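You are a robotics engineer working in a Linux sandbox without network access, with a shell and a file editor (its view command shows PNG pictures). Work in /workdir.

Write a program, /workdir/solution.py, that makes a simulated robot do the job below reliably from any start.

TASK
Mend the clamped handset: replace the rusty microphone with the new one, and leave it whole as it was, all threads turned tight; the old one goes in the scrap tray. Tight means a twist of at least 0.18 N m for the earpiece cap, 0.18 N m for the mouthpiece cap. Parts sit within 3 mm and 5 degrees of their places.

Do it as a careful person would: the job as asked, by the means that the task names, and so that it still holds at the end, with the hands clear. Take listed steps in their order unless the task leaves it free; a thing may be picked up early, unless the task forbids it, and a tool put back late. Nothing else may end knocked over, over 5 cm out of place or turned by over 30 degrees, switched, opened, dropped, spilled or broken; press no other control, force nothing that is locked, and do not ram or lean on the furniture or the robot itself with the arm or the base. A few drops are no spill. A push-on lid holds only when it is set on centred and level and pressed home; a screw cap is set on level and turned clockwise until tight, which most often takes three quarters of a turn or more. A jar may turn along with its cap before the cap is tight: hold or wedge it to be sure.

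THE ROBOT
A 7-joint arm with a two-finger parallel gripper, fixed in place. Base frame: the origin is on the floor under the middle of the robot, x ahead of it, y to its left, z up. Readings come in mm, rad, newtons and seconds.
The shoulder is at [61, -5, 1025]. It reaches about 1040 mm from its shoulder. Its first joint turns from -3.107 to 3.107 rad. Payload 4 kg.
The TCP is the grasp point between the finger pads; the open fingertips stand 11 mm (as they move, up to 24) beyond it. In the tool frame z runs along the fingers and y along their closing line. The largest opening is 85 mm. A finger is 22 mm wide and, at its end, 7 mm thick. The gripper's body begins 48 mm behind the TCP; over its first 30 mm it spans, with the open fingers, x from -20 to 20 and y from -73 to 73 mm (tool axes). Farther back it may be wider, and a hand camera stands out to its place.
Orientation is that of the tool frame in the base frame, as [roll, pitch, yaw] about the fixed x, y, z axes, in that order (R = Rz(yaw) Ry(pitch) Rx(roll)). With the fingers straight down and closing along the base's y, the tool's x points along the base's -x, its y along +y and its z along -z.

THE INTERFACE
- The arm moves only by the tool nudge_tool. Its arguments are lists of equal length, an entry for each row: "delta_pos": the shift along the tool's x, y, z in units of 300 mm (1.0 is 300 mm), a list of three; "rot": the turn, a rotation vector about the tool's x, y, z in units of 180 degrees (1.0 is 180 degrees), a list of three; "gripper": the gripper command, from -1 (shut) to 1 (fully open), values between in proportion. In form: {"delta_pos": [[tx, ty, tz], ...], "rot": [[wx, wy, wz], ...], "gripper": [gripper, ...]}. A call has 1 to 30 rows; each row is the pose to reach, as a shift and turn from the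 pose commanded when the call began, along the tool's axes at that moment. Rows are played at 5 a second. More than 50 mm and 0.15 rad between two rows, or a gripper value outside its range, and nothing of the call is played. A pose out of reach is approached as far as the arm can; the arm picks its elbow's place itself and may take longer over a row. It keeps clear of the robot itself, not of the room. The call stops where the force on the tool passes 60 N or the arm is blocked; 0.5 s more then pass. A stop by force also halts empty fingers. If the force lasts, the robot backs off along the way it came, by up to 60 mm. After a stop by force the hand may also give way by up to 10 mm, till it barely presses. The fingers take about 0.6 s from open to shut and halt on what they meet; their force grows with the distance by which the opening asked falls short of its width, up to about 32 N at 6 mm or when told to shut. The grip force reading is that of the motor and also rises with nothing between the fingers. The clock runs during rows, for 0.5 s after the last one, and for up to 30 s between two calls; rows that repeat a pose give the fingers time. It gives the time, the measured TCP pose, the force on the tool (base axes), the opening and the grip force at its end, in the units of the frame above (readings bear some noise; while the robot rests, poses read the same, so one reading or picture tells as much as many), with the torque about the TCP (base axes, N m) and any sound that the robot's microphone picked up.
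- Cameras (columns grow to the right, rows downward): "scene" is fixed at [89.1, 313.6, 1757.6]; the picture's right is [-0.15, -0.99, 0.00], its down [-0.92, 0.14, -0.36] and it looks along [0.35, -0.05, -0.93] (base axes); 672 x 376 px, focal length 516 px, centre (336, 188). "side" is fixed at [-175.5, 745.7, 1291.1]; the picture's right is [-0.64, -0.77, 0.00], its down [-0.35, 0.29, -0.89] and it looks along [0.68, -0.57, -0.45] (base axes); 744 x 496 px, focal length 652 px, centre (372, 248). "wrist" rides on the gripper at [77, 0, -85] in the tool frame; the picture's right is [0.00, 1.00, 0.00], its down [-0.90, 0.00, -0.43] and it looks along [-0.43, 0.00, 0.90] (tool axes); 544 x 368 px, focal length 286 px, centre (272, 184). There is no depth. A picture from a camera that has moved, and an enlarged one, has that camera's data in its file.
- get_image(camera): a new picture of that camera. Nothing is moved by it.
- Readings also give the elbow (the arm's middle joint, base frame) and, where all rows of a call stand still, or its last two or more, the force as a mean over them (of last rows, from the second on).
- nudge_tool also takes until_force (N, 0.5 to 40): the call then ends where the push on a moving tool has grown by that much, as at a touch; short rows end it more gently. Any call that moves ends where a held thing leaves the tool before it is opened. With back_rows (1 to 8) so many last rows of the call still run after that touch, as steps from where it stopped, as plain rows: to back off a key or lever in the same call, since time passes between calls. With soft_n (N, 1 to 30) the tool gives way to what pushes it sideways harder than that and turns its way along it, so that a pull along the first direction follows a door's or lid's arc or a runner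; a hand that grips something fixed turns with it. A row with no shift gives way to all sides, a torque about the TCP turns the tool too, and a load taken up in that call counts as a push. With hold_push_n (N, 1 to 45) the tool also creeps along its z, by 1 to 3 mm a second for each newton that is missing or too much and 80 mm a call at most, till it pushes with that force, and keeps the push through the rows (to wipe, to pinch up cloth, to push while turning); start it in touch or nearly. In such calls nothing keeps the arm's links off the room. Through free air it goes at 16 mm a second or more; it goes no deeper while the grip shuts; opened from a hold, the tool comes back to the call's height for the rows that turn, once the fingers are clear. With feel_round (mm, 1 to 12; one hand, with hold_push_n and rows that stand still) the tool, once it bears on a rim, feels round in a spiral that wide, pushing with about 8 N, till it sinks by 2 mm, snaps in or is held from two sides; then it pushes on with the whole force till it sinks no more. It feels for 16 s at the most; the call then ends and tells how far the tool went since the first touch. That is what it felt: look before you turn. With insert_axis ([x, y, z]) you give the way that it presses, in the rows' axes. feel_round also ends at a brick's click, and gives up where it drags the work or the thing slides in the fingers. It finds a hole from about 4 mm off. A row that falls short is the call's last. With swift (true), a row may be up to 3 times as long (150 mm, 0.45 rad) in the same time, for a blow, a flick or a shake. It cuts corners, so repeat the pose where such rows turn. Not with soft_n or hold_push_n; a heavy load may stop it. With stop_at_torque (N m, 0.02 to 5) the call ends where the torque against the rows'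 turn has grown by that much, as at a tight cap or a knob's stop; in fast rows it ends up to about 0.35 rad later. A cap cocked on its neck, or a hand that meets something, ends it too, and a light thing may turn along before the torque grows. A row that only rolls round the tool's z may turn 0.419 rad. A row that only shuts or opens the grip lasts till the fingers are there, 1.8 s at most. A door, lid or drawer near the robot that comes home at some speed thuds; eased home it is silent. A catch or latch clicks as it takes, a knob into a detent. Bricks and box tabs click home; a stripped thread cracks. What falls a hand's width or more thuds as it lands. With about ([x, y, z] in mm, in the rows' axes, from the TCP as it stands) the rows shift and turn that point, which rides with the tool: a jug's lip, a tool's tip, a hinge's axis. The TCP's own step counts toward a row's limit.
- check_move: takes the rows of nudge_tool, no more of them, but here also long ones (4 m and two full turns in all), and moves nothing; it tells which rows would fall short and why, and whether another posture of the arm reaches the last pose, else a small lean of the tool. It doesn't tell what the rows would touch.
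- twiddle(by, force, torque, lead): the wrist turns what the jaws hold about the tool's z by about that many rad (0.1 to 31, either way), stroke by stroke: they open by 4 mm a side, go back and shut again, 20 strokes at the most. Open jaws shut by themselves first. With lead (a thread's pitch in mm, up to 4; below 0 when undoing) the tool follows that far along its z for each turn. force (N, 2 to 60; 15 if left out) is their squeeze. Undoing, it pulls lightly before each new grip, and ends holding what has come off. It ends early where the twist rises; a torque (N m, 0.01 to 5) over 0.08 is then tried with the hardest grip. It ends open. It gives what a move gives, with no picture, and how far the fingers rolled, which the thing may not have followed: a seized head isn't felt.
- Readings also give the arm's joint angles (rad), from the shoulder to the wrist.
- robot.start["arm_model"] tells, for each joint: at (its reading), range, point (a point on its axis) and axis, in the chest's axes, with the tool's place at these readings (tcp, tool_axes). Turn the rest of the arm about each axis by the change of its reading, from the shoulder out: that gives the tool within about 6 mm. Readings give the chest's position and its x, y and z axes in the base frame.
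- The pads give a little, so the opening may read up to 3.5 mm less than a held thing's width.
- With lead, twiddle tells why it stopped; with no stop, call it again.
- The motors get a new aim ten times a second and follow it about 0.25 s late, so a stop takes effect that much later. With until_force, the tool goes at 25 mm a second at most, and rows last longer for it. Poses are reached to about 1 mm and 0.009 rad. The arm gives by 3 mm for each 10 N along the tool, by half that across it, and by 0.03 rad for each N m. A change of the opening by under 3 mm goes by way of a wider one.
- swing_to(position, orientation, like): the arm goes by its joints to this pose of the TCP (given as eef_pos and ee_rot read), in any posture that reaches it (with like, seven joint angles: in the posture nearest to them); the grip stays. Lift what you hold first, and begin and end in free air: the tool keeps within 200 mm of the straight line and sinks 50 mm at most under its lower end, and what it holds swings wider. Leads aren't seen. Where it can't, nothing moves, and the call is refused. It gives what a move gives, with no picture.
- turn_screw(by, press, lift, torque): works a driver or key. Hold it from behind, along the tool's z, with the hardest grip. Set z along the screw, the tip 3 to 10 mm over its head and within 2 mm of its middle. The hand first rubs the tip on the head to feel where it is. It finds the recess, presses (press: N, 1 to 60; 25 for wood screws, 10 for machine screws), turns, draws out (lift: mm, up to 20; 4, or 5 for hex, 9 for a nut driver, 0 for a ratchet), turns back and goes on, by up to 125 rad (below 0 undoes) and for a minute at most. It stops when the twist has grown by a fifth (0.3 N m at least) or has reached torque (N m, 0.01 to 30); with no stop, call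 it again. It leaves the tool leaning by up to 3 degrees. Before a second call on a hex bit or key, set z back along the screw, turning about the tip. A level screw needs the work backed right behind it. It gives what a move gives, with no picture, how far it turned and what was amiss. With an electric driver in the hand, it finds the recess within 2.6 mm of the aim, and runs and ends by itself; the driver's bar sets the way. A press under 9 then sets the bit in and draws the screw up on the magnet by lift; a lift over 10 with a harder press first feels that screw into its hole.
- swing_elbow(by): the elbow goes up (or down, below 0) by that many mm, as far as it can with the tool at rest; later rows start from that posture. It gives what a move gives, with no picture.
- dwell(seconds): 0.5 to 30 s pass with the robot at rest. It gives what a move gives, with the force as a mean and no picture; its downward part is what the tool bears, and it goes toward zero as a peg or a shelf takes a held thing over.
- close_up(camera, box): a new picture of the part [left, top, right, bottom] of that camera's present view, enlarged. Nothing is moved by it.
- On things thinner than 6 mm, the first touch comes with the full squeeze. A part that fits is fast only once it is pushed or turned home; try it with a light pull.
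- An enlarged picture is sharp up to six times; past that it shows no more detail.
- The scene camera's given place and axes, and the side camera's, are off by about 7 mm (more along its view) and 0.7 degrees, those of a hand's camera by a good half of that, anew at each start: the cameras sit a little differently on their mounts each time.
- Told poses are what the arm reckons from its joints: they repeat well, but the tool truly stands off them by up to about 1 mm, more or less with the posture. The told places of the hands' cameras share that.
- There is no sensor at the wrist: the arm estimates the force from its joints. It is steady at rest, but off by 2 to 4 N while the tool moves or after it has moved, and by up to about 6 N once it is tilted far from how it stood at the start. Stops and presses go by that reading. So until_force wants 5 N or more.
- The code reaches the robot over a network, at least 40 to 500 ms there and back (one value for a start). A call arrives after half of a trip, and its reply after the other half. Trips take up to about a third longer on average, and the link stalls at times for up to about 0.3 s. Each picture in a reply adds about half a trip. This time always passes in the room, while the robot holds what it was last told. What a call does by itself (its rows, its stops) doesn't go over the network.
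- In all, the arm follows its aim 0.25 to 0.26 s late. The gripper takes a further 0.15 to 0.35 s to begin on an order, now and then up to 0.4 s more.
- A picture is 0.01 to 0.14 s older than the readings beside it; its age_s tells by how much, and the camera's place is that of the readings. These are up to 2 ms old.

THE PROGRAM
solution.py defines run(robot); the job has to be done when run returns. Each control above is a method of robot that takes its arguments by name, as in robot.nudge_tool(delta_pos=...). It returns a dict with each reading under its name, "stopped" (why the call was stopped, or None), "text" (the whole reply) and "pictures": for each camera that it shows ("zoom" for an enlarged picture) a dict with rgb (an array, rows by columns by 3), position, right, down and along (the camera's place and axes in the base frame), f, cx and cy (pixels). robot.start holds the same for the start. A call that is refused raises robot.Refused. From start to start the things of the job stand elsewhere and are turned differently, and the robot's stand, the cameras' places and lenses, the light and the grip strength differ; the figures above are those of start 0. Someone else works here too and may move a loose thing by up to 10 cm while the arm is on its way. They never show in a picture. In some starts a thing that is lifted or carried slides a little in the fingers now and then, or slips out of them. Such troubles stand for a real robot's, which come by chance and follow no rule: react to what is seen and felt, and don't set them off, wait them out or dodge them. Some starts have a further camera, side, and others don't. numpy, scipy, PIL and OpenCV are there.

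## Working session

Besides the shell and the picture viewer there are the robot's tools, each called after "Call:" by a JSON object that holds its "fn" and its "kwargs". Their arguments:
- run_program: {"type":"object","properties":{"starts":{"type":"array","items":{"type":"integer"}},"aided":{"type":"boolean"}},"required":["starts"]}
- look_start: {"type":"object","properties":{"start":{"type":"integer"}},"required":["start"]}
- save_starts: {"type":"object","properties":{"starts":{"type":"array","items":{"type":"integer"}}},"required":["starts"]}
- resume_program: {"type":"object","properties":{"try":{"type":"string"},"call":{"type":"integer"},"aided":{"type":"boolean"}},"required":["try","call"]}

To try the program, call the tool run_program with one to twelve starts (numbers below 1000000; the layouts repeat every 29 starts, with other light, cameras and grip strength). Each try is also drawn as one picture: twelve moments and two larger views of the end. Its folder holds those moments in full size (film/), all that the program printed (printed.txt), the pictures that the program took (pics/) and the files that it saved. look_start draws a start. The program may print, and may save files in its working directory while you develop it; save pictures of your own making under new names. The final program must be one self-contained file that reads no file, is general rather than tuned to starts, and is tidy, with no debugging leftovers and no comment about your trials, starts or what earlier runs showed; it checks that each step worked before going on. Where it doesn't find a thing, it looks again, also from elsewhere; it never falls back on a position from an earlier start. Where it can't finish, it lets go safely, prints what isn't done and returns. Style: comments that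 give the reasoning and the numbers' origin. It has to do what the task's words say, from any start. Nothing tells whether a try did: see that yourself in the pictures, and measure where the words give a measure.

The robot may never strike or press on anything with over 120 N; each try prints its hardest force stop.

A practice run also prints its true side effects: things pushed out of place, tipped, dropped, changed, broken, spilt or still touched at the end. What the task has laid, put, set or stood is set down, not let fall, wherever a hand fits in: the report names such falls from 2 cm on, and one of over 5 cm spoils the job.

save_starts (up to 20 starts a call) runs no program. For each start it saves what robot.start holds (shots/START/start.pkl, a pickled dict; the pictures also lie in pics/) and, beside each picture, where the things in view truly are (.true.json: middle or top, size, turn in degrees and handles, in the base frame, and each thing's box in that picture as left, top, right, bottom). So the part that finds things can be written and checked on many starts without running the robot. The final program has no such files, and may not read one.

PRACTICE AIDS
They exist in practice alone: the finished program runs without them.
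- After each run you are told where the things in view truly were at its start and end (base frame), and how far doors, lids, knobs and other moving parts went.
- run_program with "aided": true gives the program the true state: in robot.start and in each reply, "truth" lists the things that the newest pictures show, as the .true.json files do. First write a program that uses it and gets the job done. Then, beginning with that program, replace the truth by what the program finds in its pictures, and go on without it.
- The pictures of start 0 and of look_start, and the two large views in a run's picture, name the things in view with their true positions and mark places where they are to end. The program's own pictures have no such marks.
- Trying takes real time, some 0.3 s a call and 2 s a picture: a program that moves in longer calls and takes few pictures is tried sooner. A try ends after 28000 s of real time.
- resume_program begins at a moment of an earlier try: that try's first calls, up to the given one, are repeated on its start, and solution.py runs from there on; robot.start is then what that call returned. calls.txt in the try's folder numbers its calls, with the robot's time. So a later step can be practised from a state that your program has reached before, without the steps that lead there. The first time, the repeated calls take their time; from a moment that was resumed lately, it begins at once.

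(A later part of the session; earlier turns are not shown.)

```bash
cd /workdir && cat src/a_head.py src/b_vision.py
```

```text
"""Replace the rusty microphone of the clamped telephone handset.

The hand unscrews the mouthpiece cap and parks it on the table, sets the rusty
microphone down in the scrap tray, seats the new one holes up (as the leaflet
shows), screws the cap back on and tries both caps for tightness.

Both caps and the new microphone carry rings of sound holes. Fitting those rings
in an enlarged picture tells which part it is and gives its pose, on the table
or in the fingers, to a few tenths of a millimetre. Loose things are looked at
again right before they are used, since they may have been moved or have slid.
A part that slips out of the fingers is searched for and, if it has fallen over,
is told by its outline and turned upright.

Lengths are in mm, angles in rad, forces in N, all in the base frame.
"""
from collections import namedtuple
from functools import partial

import cv2
import numpy as np
from scipy.optimize import least_squares
from scipy.spatial import KDTree
from scipy.spatial.transform import Rotation

UP = np.array([0.0, 0.0, 1.0])


def hole_rings(*radii):
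    """A middle hole and rings of 6, 12, 18 holes round it, in the part's top face."""
    holes = [(0.0, 0.0, 0.0)]
    for ring, radius in enumerate(radii, 1):
        angles = np.arange(6 * ring) * np.pi / (3 * ring)
        holes += [(radius * np.cos(a), radius * np.sin(a), 0.0) for a in angles]
    return np.array(holes)


# Sizes as measured on the parts. `grip` is how far below the top face the fingertips go:
# they stay 5 mm above a cap's seam. A seated microphone stands 11 mm out of the neck, so the
# old one is taken 1 mm above the neck, and the new one is let go as the fingertips reach it.
Part = namedtuple("Part", "name diameter height grip holes hole_radius")
MOUTH_CAP = Part("mouthpiece cap", 52.0, 27.2, 22.0, hole_rings(6.1, 12.23, 16.15), 0.95)
EAR_CAP = Part("earpiece cap", 52.0, 24.2, 19.0, hole_rings(5.05), 1.0)
NEW_MIC = Part("new microphone", 36.0, 18.0, 11.0, hole_rings(5.43, 10.85), 1.15)
OLD_MIC = Part("rusty microphone", 36.0, 18.0, 10.0, None, None)

# The handset and its surroundings, likewise measured.
CAP_SPACING = 150.0          # between the axes of the two caps
CAP_TOP_OVER_TABLE = 77.2    # top of the tight mouthpiece cap
MIC_TOP_UNDER_CAP = 6.2      # top of a seated microphone, below that
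SEAT_DEPTH = 7.0             # how far it is sunk into the neck
THREAD_PITCH = 3.0
THREAD_LENGTH = 6.0          # two turns: a cap that is only set on stands so much higher
TRAY_FLOOR = 4.0             # over the table
TRAY_RIM = 30.0
TRAY_SIZE = (120.0, 100.0)
BENCH_HEIGHT = 740.0         # a usual table, only to aim the first look; it is then measured

# How much wider than a part the fingers open. To take it: 11 mm a side, for a rough aim.
# To let go: twice what the pads give on each side, so as to sweep nothing aside.
TAKING_GAP, LEAVING_GAP = 22.0, 14.0

TRIES = 5  # for a step that can fail by chance


class Trouble(Exception):
    """A step cannot be finished; the text says why."""


def flat(vector):
    """The horizontal part of a point or vector."""
    return np.array([vector[0], vector[1], 0.0])


def heading(angle):
    return np.array([np.cos(angle), np.sin(angle), 0.0])


def bearing(vector):
    return np.arctan2(vector[1], vector[0])


def wrap(angle, period=2 * np.pi):
    return (angle + period / 2) % period - period / 2


def lean(normal):
    """The angle between a unit vector and straight up."""
    return np.arccos(np.clip(normal[2], -1.0, 1.0))


# ---------------------------------------------------------------------------- pictures

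class View:
    """A picture with its pinhole camera."""

    def __init__(self, rgb, origin, axes, f, centre):
        self.rgb, self.origin, self.axes, self.f, self.centre = rgb, origin, axes, f, centre
        self.clear = np.ones(rgb.shape[:2], np.uint8)  # 0 where the robot's own hand is

    @classmethod
    def of(cls, picture):
        axes = np.column_stack([picture[key] for key in ("right", "down", "along")])
        return cls(picture["rgb"], np.array(picture["position"], float),
                   Rotation.from_matrix(axes).as_matrix(), picture["f"],
                   np.array([picture["cx"], picture["cy"]], float))

    def remounted(self, error):
        """The view with its camera shifted by error[:3] and turned by error[3:] (own axes)."""
        return View(self.rgb, self.origin + self.axes @ error[:3],
                    self.axes @ Rotation.from_rotvec(error[3:]).as_matrix(), self.f, self.centre)

    def depth(self, points):
        return (points - self.origin) @ self.axes[:, 2]

    def pixel(self, points):
        local = (points - self.origin) @ self.axes
        return self.centre + self.f * local[..., :2] / np.maximum(local[..., 2:], 1e-3)

    def on_plane(self, pixels, z):
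        """Where the pixels' rays meet the level plane at height z."""
        slopes = (np.asarray(pixels) - self.centre) / self.f
        rays = slopes @ self.axes[:, :2].T + self.axes[:, 2]
        return self.origin + rays * (z - self.origin[2]) / rays[..., 2:]


class Plan:
    """A view redrawn as seen from straight above; true to scale at the middle's height.

    Colour is kept as logarithms of ratios, which do not change with the amount of light.
    """

    STEP = 2.0  # mm per cell

    def __init__(self, view, middle, reach):
        offsets = np.arange(-reach, reach + 1, self.STEP)
        x, y = np.meshgrid(offsets, offsets)
        self.points = np.dstack([x, y, np.zeros_like(x)]) + middle
        # Pixel centres lie at halves; a light blur takes out the grain.
        pixels = (view.pixel(self.points) - 0.5).clip(-9, 9999).astype(np.float32)
        self.seen = cv2.remap(view.clear, pixels, None, cv2.INTER_NEAREST) > 0
        logs = np.log(cv2.GaussianBlur(view.rgb.astype(np.float32), (0, 0), 0.8) + 4.0)
        bright, tint = logs.mean(2), logs[..., :2] - logs[..., 1:]
        # Table, leaflet and arm are grey: the brighter, paler pixels tell the camera's cast.
        pale = (bright >= np.median(bright)) & (np.abs(tint).max(2) < 0.25)
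        tint -= np.median(tint[pale], axis=0) if pale.any() else 0.0
        layers = cv2.remap(np.dstack([bright, tint]), pixels, None, cv2.INTER_LINEAR,
                           borderMode=cv2.BORDER_REPLICATE)
        self.bright, self.red, self.yellow = cv2.split(layers)

    def distance_to(self, point):
        return np.linalg.norm((self.points - point)[..., :2], axis=2)

    def at(self, layer, points):
        """The layer's values at points; zero outside the plan."""
        cells = np.rint((points - self.points[0, 0])[..., :2] / self.STEP).astype(int)
        inside = ((cells >= 0) & (cells < len(layer))).all(-1)
        cells = cells.clip(0, len(layer) - 1)
        return layer[cells[..., 1], cells[..., 0]] * inside

    @classmethod
    def disc(cls, radius):
        return cv2.getStructuringElement(cv2.MORPH_ELLIPSE, (2 * int(radius / cls.STEP) + 1,) * 2)

    def disc_mean(self, layer, radius):
        disc = self.disc(radius)
        return cv2.filter2D(layer.astype(np.float32), -1, disc / disc.sum())

    def best(self, score):
        return self.points[np.unravel_index(score.argmax(), score.shape)]

    def peaks(self, score, least, apart, count):
        """Up to `count` best places with a score over `least`, `apart` mm from one another."""
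        found = []
        while len(found) < count and score.max() > least:
            found.append(self.best(score))
            score = np.where(self.distance_to(found[-1]) < apart, -np.inf, score)
        return found

    # Measured colours, as (red, yellow): table (0, 0), handset (0.08, 0.34), board (0.21, 0.35),
    # rust (0.5, 0.2 to 0.5), tray (0.65 to 1.1, 0.05). The limits lie between them.
    def handset_colour(self):
        return self.seen & (self.yellow > 0.2) & (self.red < 0.145)

    def tray_colour(self):
        return self.seen & (self.red > 0.5) & (self.yellow < 0.25 * self.red)

    def rust_colour(self):
        return self.seen & (self.red > 0.26) & (self.yellow > 0.3 * self.red)

    def grey(self, radius=2):
        return self.seen & (self.disc_mean(np.hypot(self.red, self.yellow), radius) < 0.12)

    def bare_table(self):
        """Cells that are grey, about as bright as the table, and have no edge in them."""
        grey = self.grey()
        if not grey.any():
            return grey
        # A thing's outline changes the brightness by 5 % or more a mm, a shadow's by up to 3 %.
        slope = np.hypot(*np.gradient(self.bright, self.STEP))
        shade = self.bright - np.median(self.bright[grey])
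        return grey & (slope < 0.04) & (shade > -0.6) & (shade < 0.45)

    def room(self, free):
        """For each cell, the distance to the nearest cell that is not free."""
        return cv2.distanceTransform(np.pad(free, 1).astype(np.uint8), cv2.DIST_L2,
                                     5)[1:-1, 1:-1] * self.STEP

    def fit_tray(self):
        """The tray's middle, the bearing of its long side and the share of it seen in red."""
        evidence = np.where(self.tray_colour(), 1.0, -1.0 * self.seen).astype(np.float32)
        offsets = np.arange(-40, 41) * self.STEP  # covers half the tray's diagonal
        grid = np.dstack(np.meshgrid(offsets, offsets))
        best = None, 0.0, 0.0
        for angle in np.arange(0, np.pi, np.radians(5)):
            shape = ((np.abs(grid @ heading(angle)[:2]) < TRAY_SIZE[0] / 2)
                     & (np.abs(grid @ heading(angle + np.pi / 2)[:2]) < TRAY_SIZE[1] / 2))
            score = cv2.filter2D(evidence, -1, (shape / shape.sum()).astype(np.float32),
                                 borderType=cv2.BORDER_CONSTANT)
            if score.max() > best[2]:
                best = self.best(score), angle, score.max()
        return best

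    def cap_candidates(self):
        """Places where most of a disc nearly as wide as a cap has the handset's colour."""
        return self.peaks(self.disc_mean(self.handset_colour(), 24), 0.55, 45, 8)

    def rust_candidates(self):
        """Rust-coloured discs of a microphone's size: a whole one scores 0.68, a band 0.35.

        Glare can turn the rusty top white; in the tray it then still shows as a gap in the red.
        """
        enclosed = cv2.morphologyEx(self.tray_colour().astype(np.uint8), cv2.MORPH_CLOSE,
                                    self.disc(26), borderValue=0)
        rust = self.rust_colour() | (self.seen & (enclosed > 0) & (self.red < 0.3))
        return self.peaks(self.disc_mean(rust, 18) - self.disc_mean(rust, 32), 0.42, 40, 8)

    def mic_candidates(self):
        """Colourless discs of a microphone's size that are brighter than most of their rim.

        Any that are 2 % brighter will do, as their holes are read afterwards.
        """
        spots = self.disc_mean(self.bright, 4)
        around = [np.roll(spots, np.rint(25 / self.STEP * heading(a)[:2]).astype(int), (1, 0))
                  for a in np.arange(12) * np.pi / 6]
        score = self.disc_mean(self.bright, 15) - np.sort(around, axis=0)[-3]
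        return self.peaks(np.where(self.grey(15), score, -1.0), 0.02, 30, 8)


class Sighting(namedtuple("Pose", "top normal spin holes pixels", defaults=(UP, 0.0, (), ()))):
    """A part's pose: the middle of its top, the normal of the face with the holes, the turn
    of their pattern (known modulo 60 degrees), and the holes that were seen (index, pixel).
    """

    @property
    def fallen(self):
        return self.normal[2] < 0.5

    @property
    def on_side(self):
        return abs(self.normal[2]) < 0.5


def find_dots(rgb, radius):
    """Pixel positions of spots of about this radius that stand out from their ground.

    Holes are mostly dark, but they shine where they mirror a lamp, so any contrast counts.
    """
    soft = cv2.GaussianBlur(rgb, (0, 0), max(0.5, radius / 4))
    ground = cv2.medianBlur(soft, int(5 * radius + 2) | 1).astype(np.float32)
    contrast = np.sqrt(((soft - ground) ** 2).mean(2)) / (ground.mean(2) + 5)
    smooth = cv2.GaussianBlur(contrast, (0, 0), 0.6 * radius)
    around = cv2.getStructuringElement(cv2.MORPH_ELLIPSE, (int(2.4 * radius + 1) | 1,) * 2)
    tops = (smooth == cv2.dilate(smooth, around)) & (smooth > 0.055)  # grain gives 0.01 to 0.03
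    half = int(1.2 * radius + 1)
    rows, columns = np.mgrid[-half:half + 1, -half:half + 1]
    window = np.hypot(rows, columns) <= half + 0.5
    dots = []
    for row, column in np.argwhere(tops[half:-half, half:-half]) + half:
        patch = contrast[row + rows, column + columns]
        weight = (patch - 0.6 * smooth[row, column]).clip(0) * window + 1e-9
        dots.append([column + 0.5 + np.average(columns, weights=weight),
                     row + 0.5 + np.average(rows, weights=weight)])
    return np.reshape(dots, (-1, 2))


def match_holes(dots, holes):
    """The best match of a hole pattern among dots (both in mm): hole and dot indices.

    Each fitting pair of dots is tried as two opposite holes of the inner ring, so missing
    and stray dots do no harm. The best placings are then stretched, as a lean would show.
    """
    slack = 1.2  # under a third of the holes' spacing
    tree, across = KDTree(dots), 2 * holes[1, 0]
    ends = (dots @ [1, 1j])[tree.query_pairs(1.35 * across, output_type="ndarray")]
    ends = ends[np.abs(ends[:, 0] - ends[:, 1]) > 0.65 * across]
    placings = (ends[:, :1] + ends[:, 1:]) / 2 + np.diff(ends) / across * (holes @ [1, 1j, 0])
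    placings = np.stack([placings.real, placings.imag], axis=-1)
    votes = (slack - tree.query(placings)[0]).clip(0).sum(1)
    model = holes + UP  # (x, y, 1), for an affine map
    best, best_vote = (np.array([], int),) * 2, 0.0
    for placing in placings[np.argsort(-votes)[:12]]:
        for _ in range(4):
            gaps, partners = tree.query(placing)
            found = np.flatnonzero(gaps < slack)
            mapping = np.linalg.lstsq(model[found], dots[partners[found]], rcond=None)[0]
            placing = model @ mapping
        vote = (slack - gaps[found]).sum()
        if vote > best_vote and np.linalg.det(mapping[:2]) > 0.4:  # not mirrored or collapsed
            best, best_vote = (found, partners[found]), vote
    return best


def place_holes(holes, top, spin, tilt_x=0.0, tilt_y=0.0):
    turn = Rotation.from_rotvec([tilt_x, tilt_y, 0.0]) * Rotation.from_rotvec(spin * UP)
    return holes @ turn.as_matrix().T + top


def read_holes(view, part, guess):
    """Find the part's hole pattern near `guess`; a Sighting, or None.

    The pattern's size gives the height and its shape the lean. The earpiece's seven holes
    are too close together to show a lean, so that cap is taken to be level.
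    """
    mm_per_pixel = view.depth(guess) / view.f
    pixels = find_dots(view.rgb, part.hole_radius / mm_per_pixel)
    dots = view.on_plane(pixels, guess[2])[:, :2]
    holes, partners = match_holes(dots, part.holes)
    enough = max(6, 0.7 * len(part.holes))  # a finger or glare may hide some
    if len(holes) < enough:
        return None

    def misfit(x):
        placed = place_holes(part.holes[holes], x[:3], *x[3:])
        return ((view.pixel(placed) - pixels[partners]) * mm_per_pixel).ravel()

    # Start level, and at the distance that the pattern's size tells: a flat pattern has a
    # second, steeply tilted pose that looks much the same and must not be strayed into.
    turn, middle = np.polyfit(part.holes[holes] @ [1, 1j, 0], dots[partners] @ [1, 1j], 1)
    top = view.origin + ([middle.real, middle.imag, guess[2]] - view.origin) / abs(turn)
    fit = least_squares(misfit, [*top, np.angle(turn)] + ([] if part is EAR_CAP else [0.0, 0.0]),
                        loss="soft_l1", f_scale=0.1, x_scale="jac")
    top, angles = fit.x[:3], fit.x[3:]
    true = np.linalg.norm(fit.fun.reshape(-1, 2), axis=1) < 0.4  # holes fit to about 0.1 mm

    # The smaller patterns look like the mouthpiece's inner rings: no further ring may follow.
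    further = MOUTH_CAP.holes[len(part.holes):] * part.holes[1, 0] / MOUTH_CAP.holes[1, 0]
    gaps = KDTree(pixels).query(view.pixel(place_holes(further, top, *angles)))[0] * mm_per_pixel
    # The rusty microphone has the new one's holes, but is 1.5 times as red as green.
    (left, upper), (right, lower) = pixels[partners].min(0), pixels[partners].max(0)
    red, green, _ = view.rgb[int(upper):int(lower) + 1, int(left):int(right) + 1].mean((0, 1))
    if true.sum() < enough or (gaps < 0.5).sum() > 4 or (part is NEW_MIC and red > 1.2 * green):
        return None
    return Sighting(top, place_holes(UP, 0.0, *angles), angles[0], holes[true],
                    pixels[partners[true]])


def outline(part, axis, toward):
    """Points on the visible edges of a part, from its middle, and the edges' directions.

    `toward` points to the camera.
    """
    across = np.cross(axis, toward) / np.linalg.norm(np.cross(axis, toward))
    angles = (np.arange(20)[:, None] + 0.5) * np.pi / 10
    spokes = np.cos(angles) * across + np.sin(angles) * np.cross(across, axis)
    near_face = np.copysign(1.0, axis @ toward) * axis
    # The whole near rim, the front half of the far one, and the side's two contours.
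    spokes = np.concatenate([spokes, spokes[:10], [across] * 4, [-across] * 4])
    levels = np.array([1.0] * 20 + [-1.0] * 10 + [-0.75, -0.25, 0.25, 0.75] * 2)[:, None]
    return (spokes * part.diameter / 2 + levels * near_face * part.height / 2,
            np.where(np.abs(levels) == 1, np.cross(axis, spokes), axis))


def edge_image(view, table):
    """The picture's edges as complex numbers: squared, a slope keeps its direction but not its
    sign. Slopes under 3.5 % a mm are grain or shadow; steeper ones all count alike.
    """
    mm_per_pixel = (view.origin[2] - table) / view.f
    soft = cv2.GaussianBlur(view.rgb + 4.0, (0, 0), 1.0 / mm_per_pixel)
    rows, columns = np.gradient(np.log(soft), mm_per_pixel, axis=(0, 1))
    edges = ((columns + 1j * rows) ** 2).sum(2)
    return edges / (np.abs(edges) + 0.035 ** 2) * view.clear


def outline_shares(view, part, places, axes, table):
    """For each place and axis, the share of a part's outline that lies on the picture's edges."""
    edges = np.pad(edge_image(view, table), 1)
    shares = np.zeros((len(places), len(axes)))
    for patch in np.unique(places // 30, axis=0):  # in a patch, the outline is much the same
        near = (places // 30 == patch).all(1)
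        for index, axis in enumerate(axes):
            middles = places[near] + (part.height if axis[2] else part.diameter) / 2 * UP
            points, along = outline(part, axis, view.origin - middles[0])
            tangents = (view.pixel(middles[0] + points + along)
                        - view.pixel(middles[0] + points)) @ [1, 1j]
            weights, senses = np.abs(tangents) / np.abs(tangents).sum(), tangents / tangents.conj()
            pixels = (view.pixel(middles[:, None] + points) + 1).astype(int)
            found = -(edges[pixels[..., 1].clip(0, len(edges) - 1),
                            pixels[..., 0].clip(0, edges.shape[1] - 1)] / senses).real
            share = found @ weights
            # Straight edges, such as the table's, match in one direction only: discount that.
            shares[near, index] = share - np.abs((found - share[:, None]) * senses @ weights)
    return shares


def fit_outline(views, part, middle, reach, possible, least):
    """The likeliest poses of a part that lies holes down or on its side, best first.

    Shadows and other things' edges can pass for it in one view, but not in all. A pose's
    `top` is given as if the part lay flat there. `possible` tells at which points it can
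    lie, and `least` what share of its outline must show.
    """
    plans = [Plan(view, middle + part.height / 2 * UP, reach) for view in views]
    grid, counts = plans[0], sum(plan.seen for plan in plans)
    # To save time, fit only where a good share of the views show the part's colour.
    votes = sum(plan.disc_mean(plan.handset_colour() if part is MOUTH_CAP else
                               plan.grey() & ~plan.bare_table(), 18) > 0.25 for plan in plans)
    likely = (votes > 0.35 * counts) & possible(grid.points)
    places = grid.points[likely] - part.height / 2 * UP
    axes = [-UP] + [heading(angle) for angle in np.radians(range(0, 180, 10))]
    total = np.zeros((*likely.shape, len(axes)))
    for view in views:
        shares = np.zeros_like(total)
        shares[likely] = outline_shares(view, part, places, axes, middle[2])
        # A view is true to about 1 % of its distance.
        total += cv2.dilate(shares, Plan.disc(0.011 * (view.origin - middle)[2]))
    total = cv2.blur(total / np.maximum(counts, 2)[..., None], (3, 3))  # a lone view counts half
    return [Sighting(point + part.height / 2 * UP, axes[grid.at(total.argmax(2), point)])
            for point in grid.peaks(total.max(2), least, part.diameter, 4)]


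def fit_mount(looks):
    """The hand camera's mounting error and the cap's top, from (view, sighting) pairs.

    The cap stands still, so the error is what makes it appear in one place in all views.
    Also returns the misfit that is left, in mm.
    """
    first = looks[0][1]

    def misfit(x):
        gaps = [x[:3] / 4.0 * 0.3, x[3:6] / 0.007 * 0.3]  # weak pull: 4 mm, 0.4 degrees as told
        for view, seen in looks:
            view = view.remounted(x[:6])
            spin = x[9] + np.pi / 3 * np.rint((seen.spin - first.spin) / (np.pi / 3))
            placed = place_holes(MOUTH_CAP.holes[seen.holes], x[6:9], spin)
            gaps.append((view.pixel(placed) - seen.pixels).ravel() * view.depth(x[6:9]) / view.f)
        return np.concatenate(gaps)

    fit = least_squares(misfit, [0, 0, 0, 0, 0, 0, *first.top, first.spin], x_scale="jac")
    return fit.x[:6], fit.x[6:9], np.sqrt(np.mean(fit.fun[6:] ** 2))
```

```bash
cd /workdir && cat src/c_hand.py
```

```text
# ---------------------------------------------------------------------------- the hand

class Slipped(Trouble):
    """The held part has left the fingers."""


def upright(yaw):
    """Fingers straight down, the hand camera on the side that `yaw` points to."""
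    return Rotation.from_euler("xyz", [np.pi, 0.0, yaw])


def tilted(yaw, tilt):
    """Likewise, but with the fingers swung toward the camera's side by `tilt`."""
    return upright(yaw) * Rotation.from_rotvec([0.0, tilt, 0.0])


# A quarter turn apart, and uneven so that both the camera and the wrist clear the table.
TURNING_TILTS = np.radians([-35.0, 55.0])


def fingertip_reach(opening):
    """How far the fingertips stand beyond the TCP: they swing forward as they close."""
    return np.interp(opening, [0, 36, 52, 85], [24, 23, 21, 11])


class Hand:
    """Moves in base-frame terms. nudge_tool works from the last commanded pose, kept here."""

    ROW_SHIFT, ROW_TURN, ROWS = 40.0, 0.14, 30  # within nudge_tool's limits
    WIDEST = 85.0
    TOUCH = 6.0  # the force reading drifts by up to 4 N in motion
    TWIST = 2.85  # the last joint's range is 3.05 either way

    def __init__(self, robot):
        self.robot = robot
        self.load = self.load_width = None
        self.adopt(robot.start)
        self.opening = self.width
        model = robot.start["arm_model"]
        base, shoulder, _, elbow, _, wrist, _ = np.array(model["point"])
        self.shoulder = robot.start["chest position"] + flat(base) + shoulder[2] * UP
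        self.hand_length = np.linalg.norm(model["tcp"] - wrist)
        # 9 mm short of the stretched arm, which leaves room for small corrections.
        self.arm_length = np.linalg.norm(elbow - shoulder) + np.linalg.norm(wrist - elbow) - 9.0

    def adopt(self, reply):
        """Take the measured pose as the commanded one, after moves that the robot chose."""
        self.reply = reply
        self.aim, self.aim_turn = self.tcp, self.turn

    @property
    def tcp(self):
        return np.array(self.reply["eef_pos"], float)

    @property
    def turn(self):
        return Rotation.from_euler("xyz", self.reply["ee_rot"])

    @property
    def yaw(self):
        return bearing(self.aim_turn.apply([1.0, 0.0, 0.0]))

    @property
    def width(self):
        return self.reply["gripper_width"]

    def spans(self, width):
        return abs(self.width - width) < 4.0  # the pads give by up to 3.5 mm

    def follow(self, poses, **options):
        """Play (position, orientation) rows; True if the robot ended them early."""
        for first in range(0, len(poses), self.ROWS):
            rows = poses[first:first + self.ROWS]
            back = self.aim_turn.inv()
            self.reply = self.robot.nudge_tool(
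                delta_pos=[(back.apply(p - self.aim) / 300.0).tolist() for p, _ in rows],
                rot=[((back * turn).as_rotvec() / np.pi).tolist() for _, turn in rows],
                gripper=[float(np.clip(2 * self.opening / self.WIDEST - 1, -1, 1))] * len(rows),
                **options)
            self.aim, self.aim_turn = rows[-1]
            why = self.reply["stopped"] or ""
            ended = bool(why) or "out of reach" in self.reply["text"]
            if ended:
                self.adopt(self.reply)
            # The robot's own word of a loss can come a call later than the fingers show it.
            if "held thing left" in why or (self.load and not self.spans(self.load_width)):
                self.load = None
                raise Slipped("a part slipped out of the fingers")
            if ended:
                return True
        return False

    def line(self, position, turn=None, step=ROW_SHIFT, start=None):
        """Rows along a straight line, turning the short way."""
        origin, origin_turn = start or (self.aim, self.aim_turn)
        spin = np.zeros(3) if turn is None else (turn * origin_turn.inv()).as_rotvec()
        count = int(max(np.linalg.norm(position - origin) / step,
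                        np.linalg.norm(spin) / self.ROW_TURN)) + 1
        return [(origin + (position - origin) * share,
                 Rotation.from_rotvec(spin * share) * origin_turn)
                for share in np.arange(1, count + 1) / count]

    def through_air(self, poses):
        """Play rows that should meet nothing; the last is repeated so that the arm is still."""
        if self.follow(poses + poses[-1:]):
            raise Trouble("the arm was stopped on its way: "
                          + (self.reply["stopped"] or "out of reach"))

    def move(self, position, turn=None, step=ROW_SHIFT):
        self.through_air(self.line(position, turn, step))

    def settle(self, position, turn=None, step=ROW_SHIFT):
        """Move, then trim away the 1 mm by which the arm may miss; in part, not to overshoot."""
        self.move(position, turn, step)
        for _ in range(3):
            miss = position - self.tcp
            if np.linalg.norm(miss[:2]) < 0.5 and abs(miss[2]) < 0.6:
                break
            self.move(self.aim + 0.7 * miss)

    def stance(self, position, yaw):
        """Upright, or leaning outward as little as it takes to reach a far place."""
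        outward = heading(bearing(position - self.shoulder))
        for tilt in np.arange(0.0, 0.6, 0.01):
            wrist = position + self.hand_length * (np.cos(tilt) * UP - np.sin(tilt) * outward)
            if np.linalg.norm(wrist - self.shoulder) < self.arm_length:
                break
        return Rotation.from_rotvec(tilt * np.cross(outward, UP)) * upright(yaw)

    @property
    def twist(self):
        """How far the camera is turned from pointing away from the robot.

        The last joint is then at its middle, and its reading tells the side near half a turn.
        """
        joint = self.reply["joint angles"][6]
        return joint + wrap(self.yaw - bearing(self.aim) - joint)

    def easy_yaw(self, position):
        """The yaw at a place that needs the least turning of the wrist."""
        return bearing(position) + np.clip(self.twist, -self.TWIST, self.TWIST)

    def roll_to(self, position, yaw):
        """The turn about the vertical that ends at `yaw` without passing the last joint's end."""
        return (wrap(yaw - bearing(position)) - self.twist
                + wrap(bearing(position) - bearing(self.aim)))

    def effort(self, position, yaw):
        """The size of that turn; endless if the last joint might not get there."""
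        reachable = abs(wrap(yaw - bearing(position))) < self.TWIST + 0.01
        return abs(self.roll_to(position, yaw)) if reachable else np.inf

    def nearer_yaw(self, position, yaw):
        """This yaw or its opposite, whichever is the easier to turn to."""
        return min(yaw, yaw + np.pi, key=lambda option: self.effort(position, option))

    def travel(self, position, yaw, clear):
        """Go to a place: up to height `clear`, across while turning, then down."""
        roll, start_yaw = self.roll_to(position, yaw), self.yaw
        lifted = flat(self.aim) + max(clear, self.aim[2]) * UP
        over = flat(position) + max(clear, position[2]) * UP
        poses = self.line(lifted, self.stance(lifted, start_yaw))
        legs = int(abs(roll) / 1.5) + 1  # in legs, since a long turn is not the short way
        for share in np.arange(1, legs + 1) / legs:
            point = lifted + (over - lifted) * share
            poses += self.line(point, self.stance(point, start_yaw + roll * share), start=poses[-1])
        if over[2] > position[2]:
            poses += self.line(position, self.stance(position, yaw), start=poses[-1])
        self.through_air(poses)

    def guarded(self, position, step=2.5):
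        """Go down or up until something resists; True if it did. Short rows touch lightly."""
        start, way = self.tcp[2], abs(position[2] - self.aim[2])
        for _ in range(4):
            before = self.tcp[2]
            if not self.follow(self.line(position, step=step), until_force=self.TOUCH):
                # It may still be held back lightly: the arm gives 2 mm under a touch's force.
                # Go by the way made, as the arm can hang that far off its aim all along.
                return abs(self.tcp[2] - start) < way - 2.0
            if abs(self.tcp[2] - before) < 1.0:
                break  # stopped twice at one height: a real touch, not the reading's drift
        return True

    def open(self, opening):
        self.load, self.opening = None, opening
        self.follow([(self.aim, self.aim_turn)] * 3)  # the fingers take up to three rows' time

    def grasp(self, part, on_side=False):
        """Shut the fingers; True if they halt at the part's size, else they open again."""
        self.open(0.0)
        if self.spans(part.diameter) or (on_side and self.spans(part.height)):
            self.load, self.load_width = part, self.width
        else:
            self.open(part.diameter + TAKING_GAP)
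        return self.load is not None

    def twiddle(self, **arguments):
        """Turn a cap stroke by stroke; returns the robot's reason for ending, if any."""
        self.load = None
        self.adopt(self.robot.twiddle(**arguments))
        # Keep the fingers as it has left them: shut on a cap that has come off, or open.
        self.opening = 0.0 if self.reply["grasp_force"] > 5 else self.width
        return self.reply["stopped"] or ""


class Eyes:
    """The cameras. The hand camera's views are corrected for its mounting error."""

    def __init__(self, robot, hand):
        self.robot, self.hand = robot, hand
        self.mount_error = np.zeros(6)
        self.first = {name: View.of(picture) for name, picture in robot.start["pictures"].items()}
        wrist, back = self.first["wrist"], hand.turn.inv()
        self.wrist_offset = back.apply(wrist.origin - hand.tcp)
        self.wrist_axes = back.as_matrix() @ wrist.axes

    def look(self, camera):
        view = View.of(self.robot.get_image(camera=camera)["pictures"][camera])
        if camera != "wrist":
            return view
        view = view.remounted(self.mount_error)
        # Blank each finger with its links (tool axes, from the gripper's given sizes).
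        pad = self.hand.width / 2
        finger = np.array([(14, pad - 4, 26), (-14, pad - 4, 26), (-14, pad - 8, -48),
                           (14, pad + 12, 26), (22, pad + 35, -20), (22, 80, -48), (-60, 80, -20)])
        shapes = [finger, finger * (1, -1, 1)]
        if self.hand.load:  # then also all that is between them and just beyond
            shapes = [np.vstack([*shapes, (pad + 5, pad, 42), (pad + 5, -pad, 42)])]
        for corners in shapes:
            pixels = view.pixel(self.hand.turn.apply(corners) + self.hand.tcp).astype(np.int32)
            cv2.fillConvexPoly(view.clear, cv2.convexHull(pixels), 0)
        return view

    def enlarge(self, camera, point, span):
        """An enlarged view of `span` mm round a point, or None if that is out of the picture."""
        whole = self.first[camera]
        if camera == "wrist":
            whole = View(whole.rgb, self.hand.tcp + self.hand.turn.apply(self.wrist_offset),
                         self.hand.turn.as_matrix() @ self.wrist_axes, whole.f, whole.centre)
        size, middle = np.array(whole.rgb.shape[1::-1]), whole.pixel(point)
        if whole.depth(point) < 30 or (middle < 0).any() or (middle > size).any():
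            return None
        # No finer than six times, past which a picture shows nothing more.
        half = np.clip(span / 2 * whole.f / whole.depth(point), size[1] / 12, size[1] / 2)
        middle = middle.clip(half, size - half)
        box = [int(edge) for edge in (*(middle - half), *(middle + half))]
        view = View.of(self.robot.close_up(camera=camera, box=box)["pictures"]["zoom"])
        return view.remounted(self.mount_error) if camera == "wrist" else view

    def read(self, part, guess, camera="wrist", margin=12.0):
        """The part's pose by its holes, if it is within about `margin` mm of the guess."""
        if camera != "wrist":
            margin = max(margin, 30.0)  # the fixed cameras are far off and less well known
        view = self.enlarge(camera, guess, part.diameter + 2 * margin)
        return view and read_holes(view, part, guess)
```

```bash
cd /workdir && sed -n 1,340p src/d_job.py
```

```text
# ---------------------------------------------------------------------------- the bench

class Bench:
    """Finds out, and keeps up to date, where things are."""

    FINGER_ROOM = 42.0  # the radius that the opened fingers need round a cap's middle

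    def __init__(self, hand, eyes):
        self.hand, self.eyes = hand, eyes
        self.table = BENCH_HEIGHT
        self.mouth = self.ear = None  # the tops of the tight caps
        self.tray = self.tray_yaw = None  # the middle of its floor, the bearing of its long side
        self.plan = self.free = None  # a grid round the handset, and where its table is bare
        self.places = {}  # where each part's top was last known to be
        self.fallen = set()  # the parts that were last seen holes down or on their side

    @property
    def seat(self):
        """The top of a seated microphone."""
        return self.mouth - MIC_TOP_UNDER_CAP * UP

    def on_table(self, place, height=0.0):
        return flat(place) + (self.table + height) * UP

    # ---- getting about

    def go(self, place, yaw=None, height=None):
        """Bring the hand over a place, by default at the height for carrying.

        There a held part, which reaches up to 35 mm below the TCP, clears the caps by 15 mm.
        The empty hand makes long turns 50 mm higher, where its camera swings clear of the
        leaflet, which leans back.
        """
        hand = self.hand
        yaw = hand.easy_yaw(place) if yaw is None else yaw
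        carrying = self.table + CAP_TOP_OVER_TABLE + 50.0
        wide = not hand.load and abs(hand.roll_to(place, yaw)) > 0.7
        hand.travel(flat(place) + (height or carrying) * UP, yaw, carrying + 50.0 * wide)

    def side_yaw(self, place):
        """Camera to one side as seen from the robot, whichever side is the shorter turn."""
        return self.hand.nearer_yaw(place, bearing(place) + np.pi / 2)

    def overlook(self, place):
        """Go 340 mm over the table, well above the leaflet, to look down on a place.

        With the camera pointing away from the robot, the fingers hide only what is nearer
        to the robot, and the picture's long side runs along the table.
        """
        if not self.hand.load:
            self.hand.opening = Hand.WIDEST  # to see between them
        self.go(place, bearing(place), self.table + 340.0)

    def lookouts(self, near, cameras=("wrist", "scene", "side")):
        """Views in which to search for something, from the cheapest to the most roundabout.

        The places overlap by about half a picture, and stay within the arm's easy reach.
        """
        cameras = [camera for camera in cameras if camera in self.eyes.first]
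        for camera in cameras:
            yield camera, self.eyes.look(camera)
        for sideways, outward in ((0.0, 0.0), (0.0, -130.0), (0.4, -40.0), (-0.4, -40.0),
                                  (0.0, 130.0), (0.8, 0.0), (-0.8, 0.0)):
            distance = np.clip(np.linalg.norm(near[:2]) + outward, 330.0, 760.0)
            self.overlook(distance * heading(bearing(near) + sideways))
            for camera in cameras[:2]:  # the arm now hides another part of the scene
                yield camera, self.eyes.look(camera)

    def measure(self, part, guess):
        """Read a part's holes from close by. Glare can hide them, so if need be turn a little."""
        hand = self.hand
        seen = self.eyes.read(part, guess)
        if not seen:
            hand.move(hand.aim, Rotation.from_rotvec(-np.copysign(0.5, hand.twist) * UP)
                      * hand.aim_turn)
            seen = self.eyes.read(part, guess)
        return seen

    # ---- the handset

    def find_mouthpiece(self):
        """The mouthpiece cap is the disc of the handset's colour that has 37 holes."""
        scene = self.eyes.first["scene"]
        middle = scene.on_plane(scene.centre, BENCH_HEIGHT + CAP_TOP_OVER_TABLE)
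        for camera, view in self.lookouts(middle):
            for guess in Plan(view, middle, 600).cap_candidates():
                seen = self.eyes.read(MOUTH_CAP, guess, camera, margin=30.0)
                # The leaflet's drawings of it are smaller, so seem far away, and are aslant.
                if not seen or abs(seen.top[2] - guess[2]) > 80 or lean(seen.normal) > 0.4:
                    continue
                self.go(seen.top, self.side_yaw(seen.top), seen.top[2] + 150.0)
                seen = self.eyes.read(MOUTH_CAP, seen.top, margin=45.0)
                if seen:
                    return seen.top
                break  # the hand has moved, so this view's other guesses are out of date
        raise Trouble("the handset was not found")

    def look_from_all_sides(self, top, yaw):
        """Views of the mouthpiece cap, each with the holes that were found in it.

        Opposite sides tell the camera's sideways error, two leans its error along the
        fingers, and two distances its error in aim. The fingertips stay about 40 mm clear.
        """
        hand, looks = self.hand, []
        for side, distance, tilt in ((0, 110, 0.0), (0, 55, 0.3), (0, 55, -0.3), (0, 55, 0.0),
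                                     (np.pi, 55, 0.0), (np.pi, 110, 0.0)):
            if abs(wrap(yaw + side - hand.yaw)) > 1.0:
                self.go(top, yaw + side)
            turn = (hand.stance(top + distance * UP, yaw + side)
                    * Rotation.from_rotvec([0.0, tilt, 0.0]))
            hand.move(top - turn.apply([0.0, 0.0, distance]), turn)
            view = self.eyes.enlarge("wrist", top, MOUTH_CAP.diameter + 24)
            seen = view and read_holes(view, MOUTH_CAP, top)
            if seen:
                looks.append((view, seen))
        return looks

    def measure_mouthpiece(self, top):
        """Find the cap exactly, and with it the table's height and the hand camera's error."""
        self.table = top[2] - CAP_TOP_OVER_TABLE
        for swing in (0.0, 0.4, -0.4):  # glare that spoils the views moves with the camera
            looks = self.look_from_all_sides(top, self.side_yaw(top) + swing)
            if len(looks) < 5:
                continue
            error, mouth, misfit = fit_mount(looks)
            if misfit < 0.6:  # holes fit to about 0.1 mm
                self.eyes.mount_error, self.mouth = error, mouth
                self.table = mouth[2] - CAP_TOP_OVER_TABLE
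                self.places = {MOUTH_CAP.name: mouth, OLD_MIC.name: self.seat}
                return
        raise Trouble("the mouthpiece cap was not seen well enough")

    def find_earpiece(self):
        """It is where the handset's colour fills a disc at the right distance."""
        level = self.mouth - (MOUTH_CAP.height - EAR_CAP.height) * UP
        ring = level + CAP_SPACING * np.array([heading(a) for a in np.radians(range(0, 360, 2))])
        for camera, view in self.lookouts(self.mouth):
            plan = Plan(view, level, 220)
            guess = ring[plan.at(plan.disc_mean(plan.handset_colour(), 28), ring).argmax()]
            if self.eyes.read(EAR_CAP, guess, camera):
                self.ear = self.places[EAR_CAP.name] = guess
                return
        raise Trouble("the earpiece cap was not found")

    # ---- loose things

    def see_tray(self, view, near, reach):
        """Update the tray's place if a fifth of it shows; returns the share that was seen."""
        middle, yaw, share = Plan(view, self.on_table(near, TRAY_RIM), reach).fit_tray()
        if share > 0.2:
            self.tray, self.tray_yaw = self.on_table(middle, TRAY_FLOOR), yaw
        return share

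    def find_tray(self):
        for _, view in self.lookouts(self.mouth):
            if self.see_tray(view, self.mouth, 500) > 0.7:
                return
        raise Trouble("the scrap tray was not found")

    def beyond_tray(self, points):
        """How far points lie outside the tray's walls; below zero inside."""
        axes = np.column_stack([heading(self.tray_yaw), heading(self.tray_yaw + np.pi / 2)])
        return (np.abs((points - self.tray) @ axes) - np.array(TRAY_SIZE) / 2).max(-1)

    def find_rust(self, near):
        """The rusty microphone has no clear holes: it is told by its colour, taken to lie flat.

        Glare can wash the colour out, but not from all sides. Floor and furniture can be as
        brown, but seem to shift from view to view: it must be where expected, or be seen twice.
        """
        expected = [near]
        for _, view in self.lookouts(near, ["wrist"]):
            tops = []
            for spot in Plan(view, near - OLD_MIC.height / 2 * UP, 250).rust_candidates():
                pixel = view.pixel(spot)
                on_neck = view.on_plane(pixel, self.seat[2])
                if np.linalg.norm(on_neck - self.seat) < 12:
                    return Sighting(self.seat)
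                if np.linalg.norm(on_neck - self.seat) < MOUTH_CAP.diameter / 2:
                    tops.append(on_neck + SEAT_DEPTH * UP)  # it may have lodged on the neck's rim
                height = self.table + OLD_MIC.height + TRAY_FLOOR * (self.beyond_tray(spot) < 0)
                middle = view.on_plane(pixel, height - OLD_MIC.height / 2)
                if self.may_lie(OLD_MIC, middle):
                    tops.append(flat(middle) + height * UP)
            for top in tops:
                if np.linalg.norm((top - expected)[:, :2], axis=1).min() < 12:
                    return Sighting(top)
            expected += tops
        raise Trouble(f"the {OLD_MIC.name} was not found")

    def search(self, part):
        """Search the table round the place where a part was last; its rough pose."""
        near = self.on_table(self.places.get(part.name, self.mouth))
        views = []
        for camera, view in self.lookouts(near):
            plan = Plan(view, near + part.height * UP, 450)
            for guess in plan.mic_candidates() if part is NEW_MIC else plan.cap_candidates():
                if part is NEW_MIC and np.linalg.norm(guess - self.places[OLD_MIC.name]) < 25:
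                    continue  # in glare the rusty one could pass for new
                seen = self.eyes.read(part, guess, camera)
                # It may lie on the handset; a drawing on the leaflet is steeper or seems far.
                if seen and -40 < seen.top[2] - guess[2] < 90 and lean(seen.normal) < 0.6:
                    return seen
            views += [view] * (camera == "wrist")
        # Its holes show from nowhere, so it has fallen over.
        self.fallen.add(part.name)
        for guess in fit_outline(views, part, near, 300, partial(self.may_lie, part), 0.15):
            seen = self.examine(part, guess.top)  # from so far, even a faint match is worth it
            if seen:
                return seen
        raise Trouble(f"the {part.name} was not found")

    def examine(self, part, place):
        """A fallen part's pose, from three views that keep the camera away from the leaflet."""
        views = []
        for twist in np.copysign([0.9, 1.9, Hand.TWIST], self.hand.twist):
            self.go(place, bearing(place) + twist)
            views.append(self.eyes.look("wrist"))
        # From close by a part's outline matches by 0.4 to 0.9, chance edges by up to about 0.25.
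        poses = fit_outline(views, part, self.on_table(place), 50, partial(self.may_lie, part), 0.3)
        return poses[0] if poses else None

    def locate(self, part):
        """Go over a part and measure it from there, searching if it is not where it was."""
        for _ in range(TRIES):
            place = self.places[part.name]
            # The leaflet stands on the far side: keep the camera away from there.
            self.go(place, self.side_yaw(place) if abs(self.hand.twist) < 1.0 else None)
            seen = self.find_rust(place) if part is OLD_MIC else self.measure(part, place)
            if seen:
                self.fallen.discard(part.name)
            elif part.name in self.fallen:
                seen = self.examine(part, place)
            self.places[part.name] = (seen or self.search(part)).top
            if seen and np.linalg.norm((seen.top - place)[:2]) < 20:  # else go right over it
                return seen
        raise Trouble(f"the {part.name} could not be measured")

    # ---- free room

    def survey(self):
        """Enter what the hand camera sees into the map of the bare table."""
        self.plan = Plan(self.eyes.look("wrist"), self.on_table(self.mouth), 400)
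        self.free = np.where(self.plan.seen, self.plan.bare_table(),
                             False if self.free is None else self.free)

    def from_parts(self, points, but):
        """The level distance from points to the handset and to the parts, but for one."""
        axis = flat(self.ear - self.mouth) / CAP_SPACING
        along = ((points - self.mouth) @ axis).clip(0, CAP_SPACING)
        middles = [self.mouth + along[..., None] * axis]
        middles += [place for name, place in self.places.items() if name != but.name]
        return np.min([np.linalg.norm((points - middle)[..., :2], axis=-1) for middle in middles],
                      axis=0) - MOUTH_CAP.diameter / 2

    def room_by_layout(self, points, part):
        """The room that the other known things, the tray's walls included, leave for a part."""
        return np.minimum(self.from_parts(points, part), np.abs(self.beyond_tray(points)))

    def may_lie(self, part, points):
        """Whether points are off the other parts, and in the tray, by them or amid bare table.

        The board and what the handset hides reach some 40 mm past it. The part itself may be
        in the map, so it is enough that a quarter of its surroundings is bare.
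        """
        apart = self.from_parts(points, part)
        bare = self.plan.at(self.plan.disc_mean(self.bare_room() > 0, 45), points)
        return (apart > 0) & ((self.beyond_tray(points) < 0) | (apart < 40) | (bare > 0.25))

    def bare_room(self):
        """The room round each cell of the map. Only patches that reach the handset's board
        count, as only those are surely this table. Closer than 330 mm the arm would be cramped.
        """
        plan = self.plan
        room = plan.room(self.free)
        patches = cv2.connectedComponents((room > 6).astype(np.uint8))[1]
        by_board = (plan.distance_to((self.mouth + self.ear) / 2) < 75) & (patches > 0)
        return room * np.isin(patches, patches[by_board]) * (plan.distance_to(np.zeros(3)) > 330)

    def parking_spot(self):
        """A bare place for the cap: roomy, near the mouthpiece and rather toward the robot."""
        plan = self.plan
        # The fingers will need room round the new microphone, too: its radius and a finger's bulk.
        room = np.minimum(self.bare_room(), plan.distance_to(self.places[NEW_MIC.name]) - 45)
        outward = (plan.points - self.mouth) @ heading(bearing(self.mouth))
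        # Room counts up to the hand's half width; the distances only break ties.
        score = np.minimum(room, 75) - 0.08 * plan.distance_to(self.mouth) - 0.1 * outward.clip(0)
        if room.max() < self.FINGER_ROOM:
            raise Trouble("there is no room to put the cap down")
        score[room < self.FINGER_ROOM] = -np.inf
        return plan.best(score)

    def turning_spot(self, part):
        """A bare place, and the yaw of a clear lane through it in which the hand can lean low."""
        hand, room = self.hand, self.bare_room()[::4, ::4]
        roomy = room > self.FINGER_ROOM
        spots, room = self.plan.points[::4, ::4][roomy], room[roomy]
        behind = np.cross(self.ear - self.mouth, UP) / CAP_SPACING  # toward the leaflet
        behind *= np.sign(behind @ self.mouth)
        best = 0.0, None, None
        for yaw in bearing(self.mouth) + np.radians(range(-120, 121, 15)):
            # Over this stretch the leaning hand, 146 mm wide, or its camera is under 80 mm high.
            lane = spots[:, None] + np.arange(-130, 111, 20)[:, None] * heading(yaw)
            # Further than 70 mm behind the handset, it would come near the leaflet.
            clear = np.minimum(self.room_by_layout(lane, part), 70 - (lane - self.mouth) @ behind)
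            score = np.minimum(clear.min(1), 85) + 0.3 * np.minimum(room, 70)
            for tilt in TURNING_TILTS:
                wrists = spots - tilted(yaw, tilt).apply([0.0, 0.0, hand.hand_length + 20])
                span = np.linalg.norm(wrists - hand.shoulder, axis=1)
                score *= (span > hand.arm_length / 2) & (span < hand.arm_length - 20)
            if score.max(initial=0.0) > best[0]:
                best = score.max(), spots[score.argmax()], yaw
        if best[0] < 70:  # less would bring the leaning hand over other things
            raise Trouble(f"there is no room to turn the {part.name} over")
        return best[1:]

    def roomy_yaw(self, part, seen, failed=()):
        """The hand's turn that leaves the fingers most room beside a part on the table.

        The merit is in mm of room, of which 25 is ample; the other terms are weighed against that.
        """
        hand, plan, place = self.hand, self.plan, seen.top
        own = plan.distance_to(place) < part.diameter / 2 + 14  # with its side and its shadow
        room = plan.room(self.free | own)
        reach = np.arange(part.diameter / 2 + 12, part.diameter / 2 + 40, 4.0)  # finger's bulk

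        def merit(yaw):
            closing = hand.stance(place + 40 * UP, yaw).apply([0.0, 1.0, 0.0])
            fingers = place + np.concatenate([reach, -reach])[:, None] * closing
            return (min(plan.at(room, fingers).min(), 25.0)
                    + min(self.room_by_layout(fingers, part).min(), 25.0)
                    - 8 * max(0.0, np.cos(yaw - bearing(place)))  # camera toward the leaflet
                    - 150 * abs(closing[2])  # a leaning hand must still close level
                    - 2 * hand.effort(place, yaw)
                    - 30 * sum(abs(wrap(yaw - other, np.pi)) < 0.4 for other in failed))

        if seen.on_side:  # by its faces, or straight across them
            return max(bearing(seen.normal) + np.arange(4) * np.pi / 2, key=merit)
        return max(hand.easy_yaw(place) + np.radians(np.arange(0, 360, 10)), key=merit)
```

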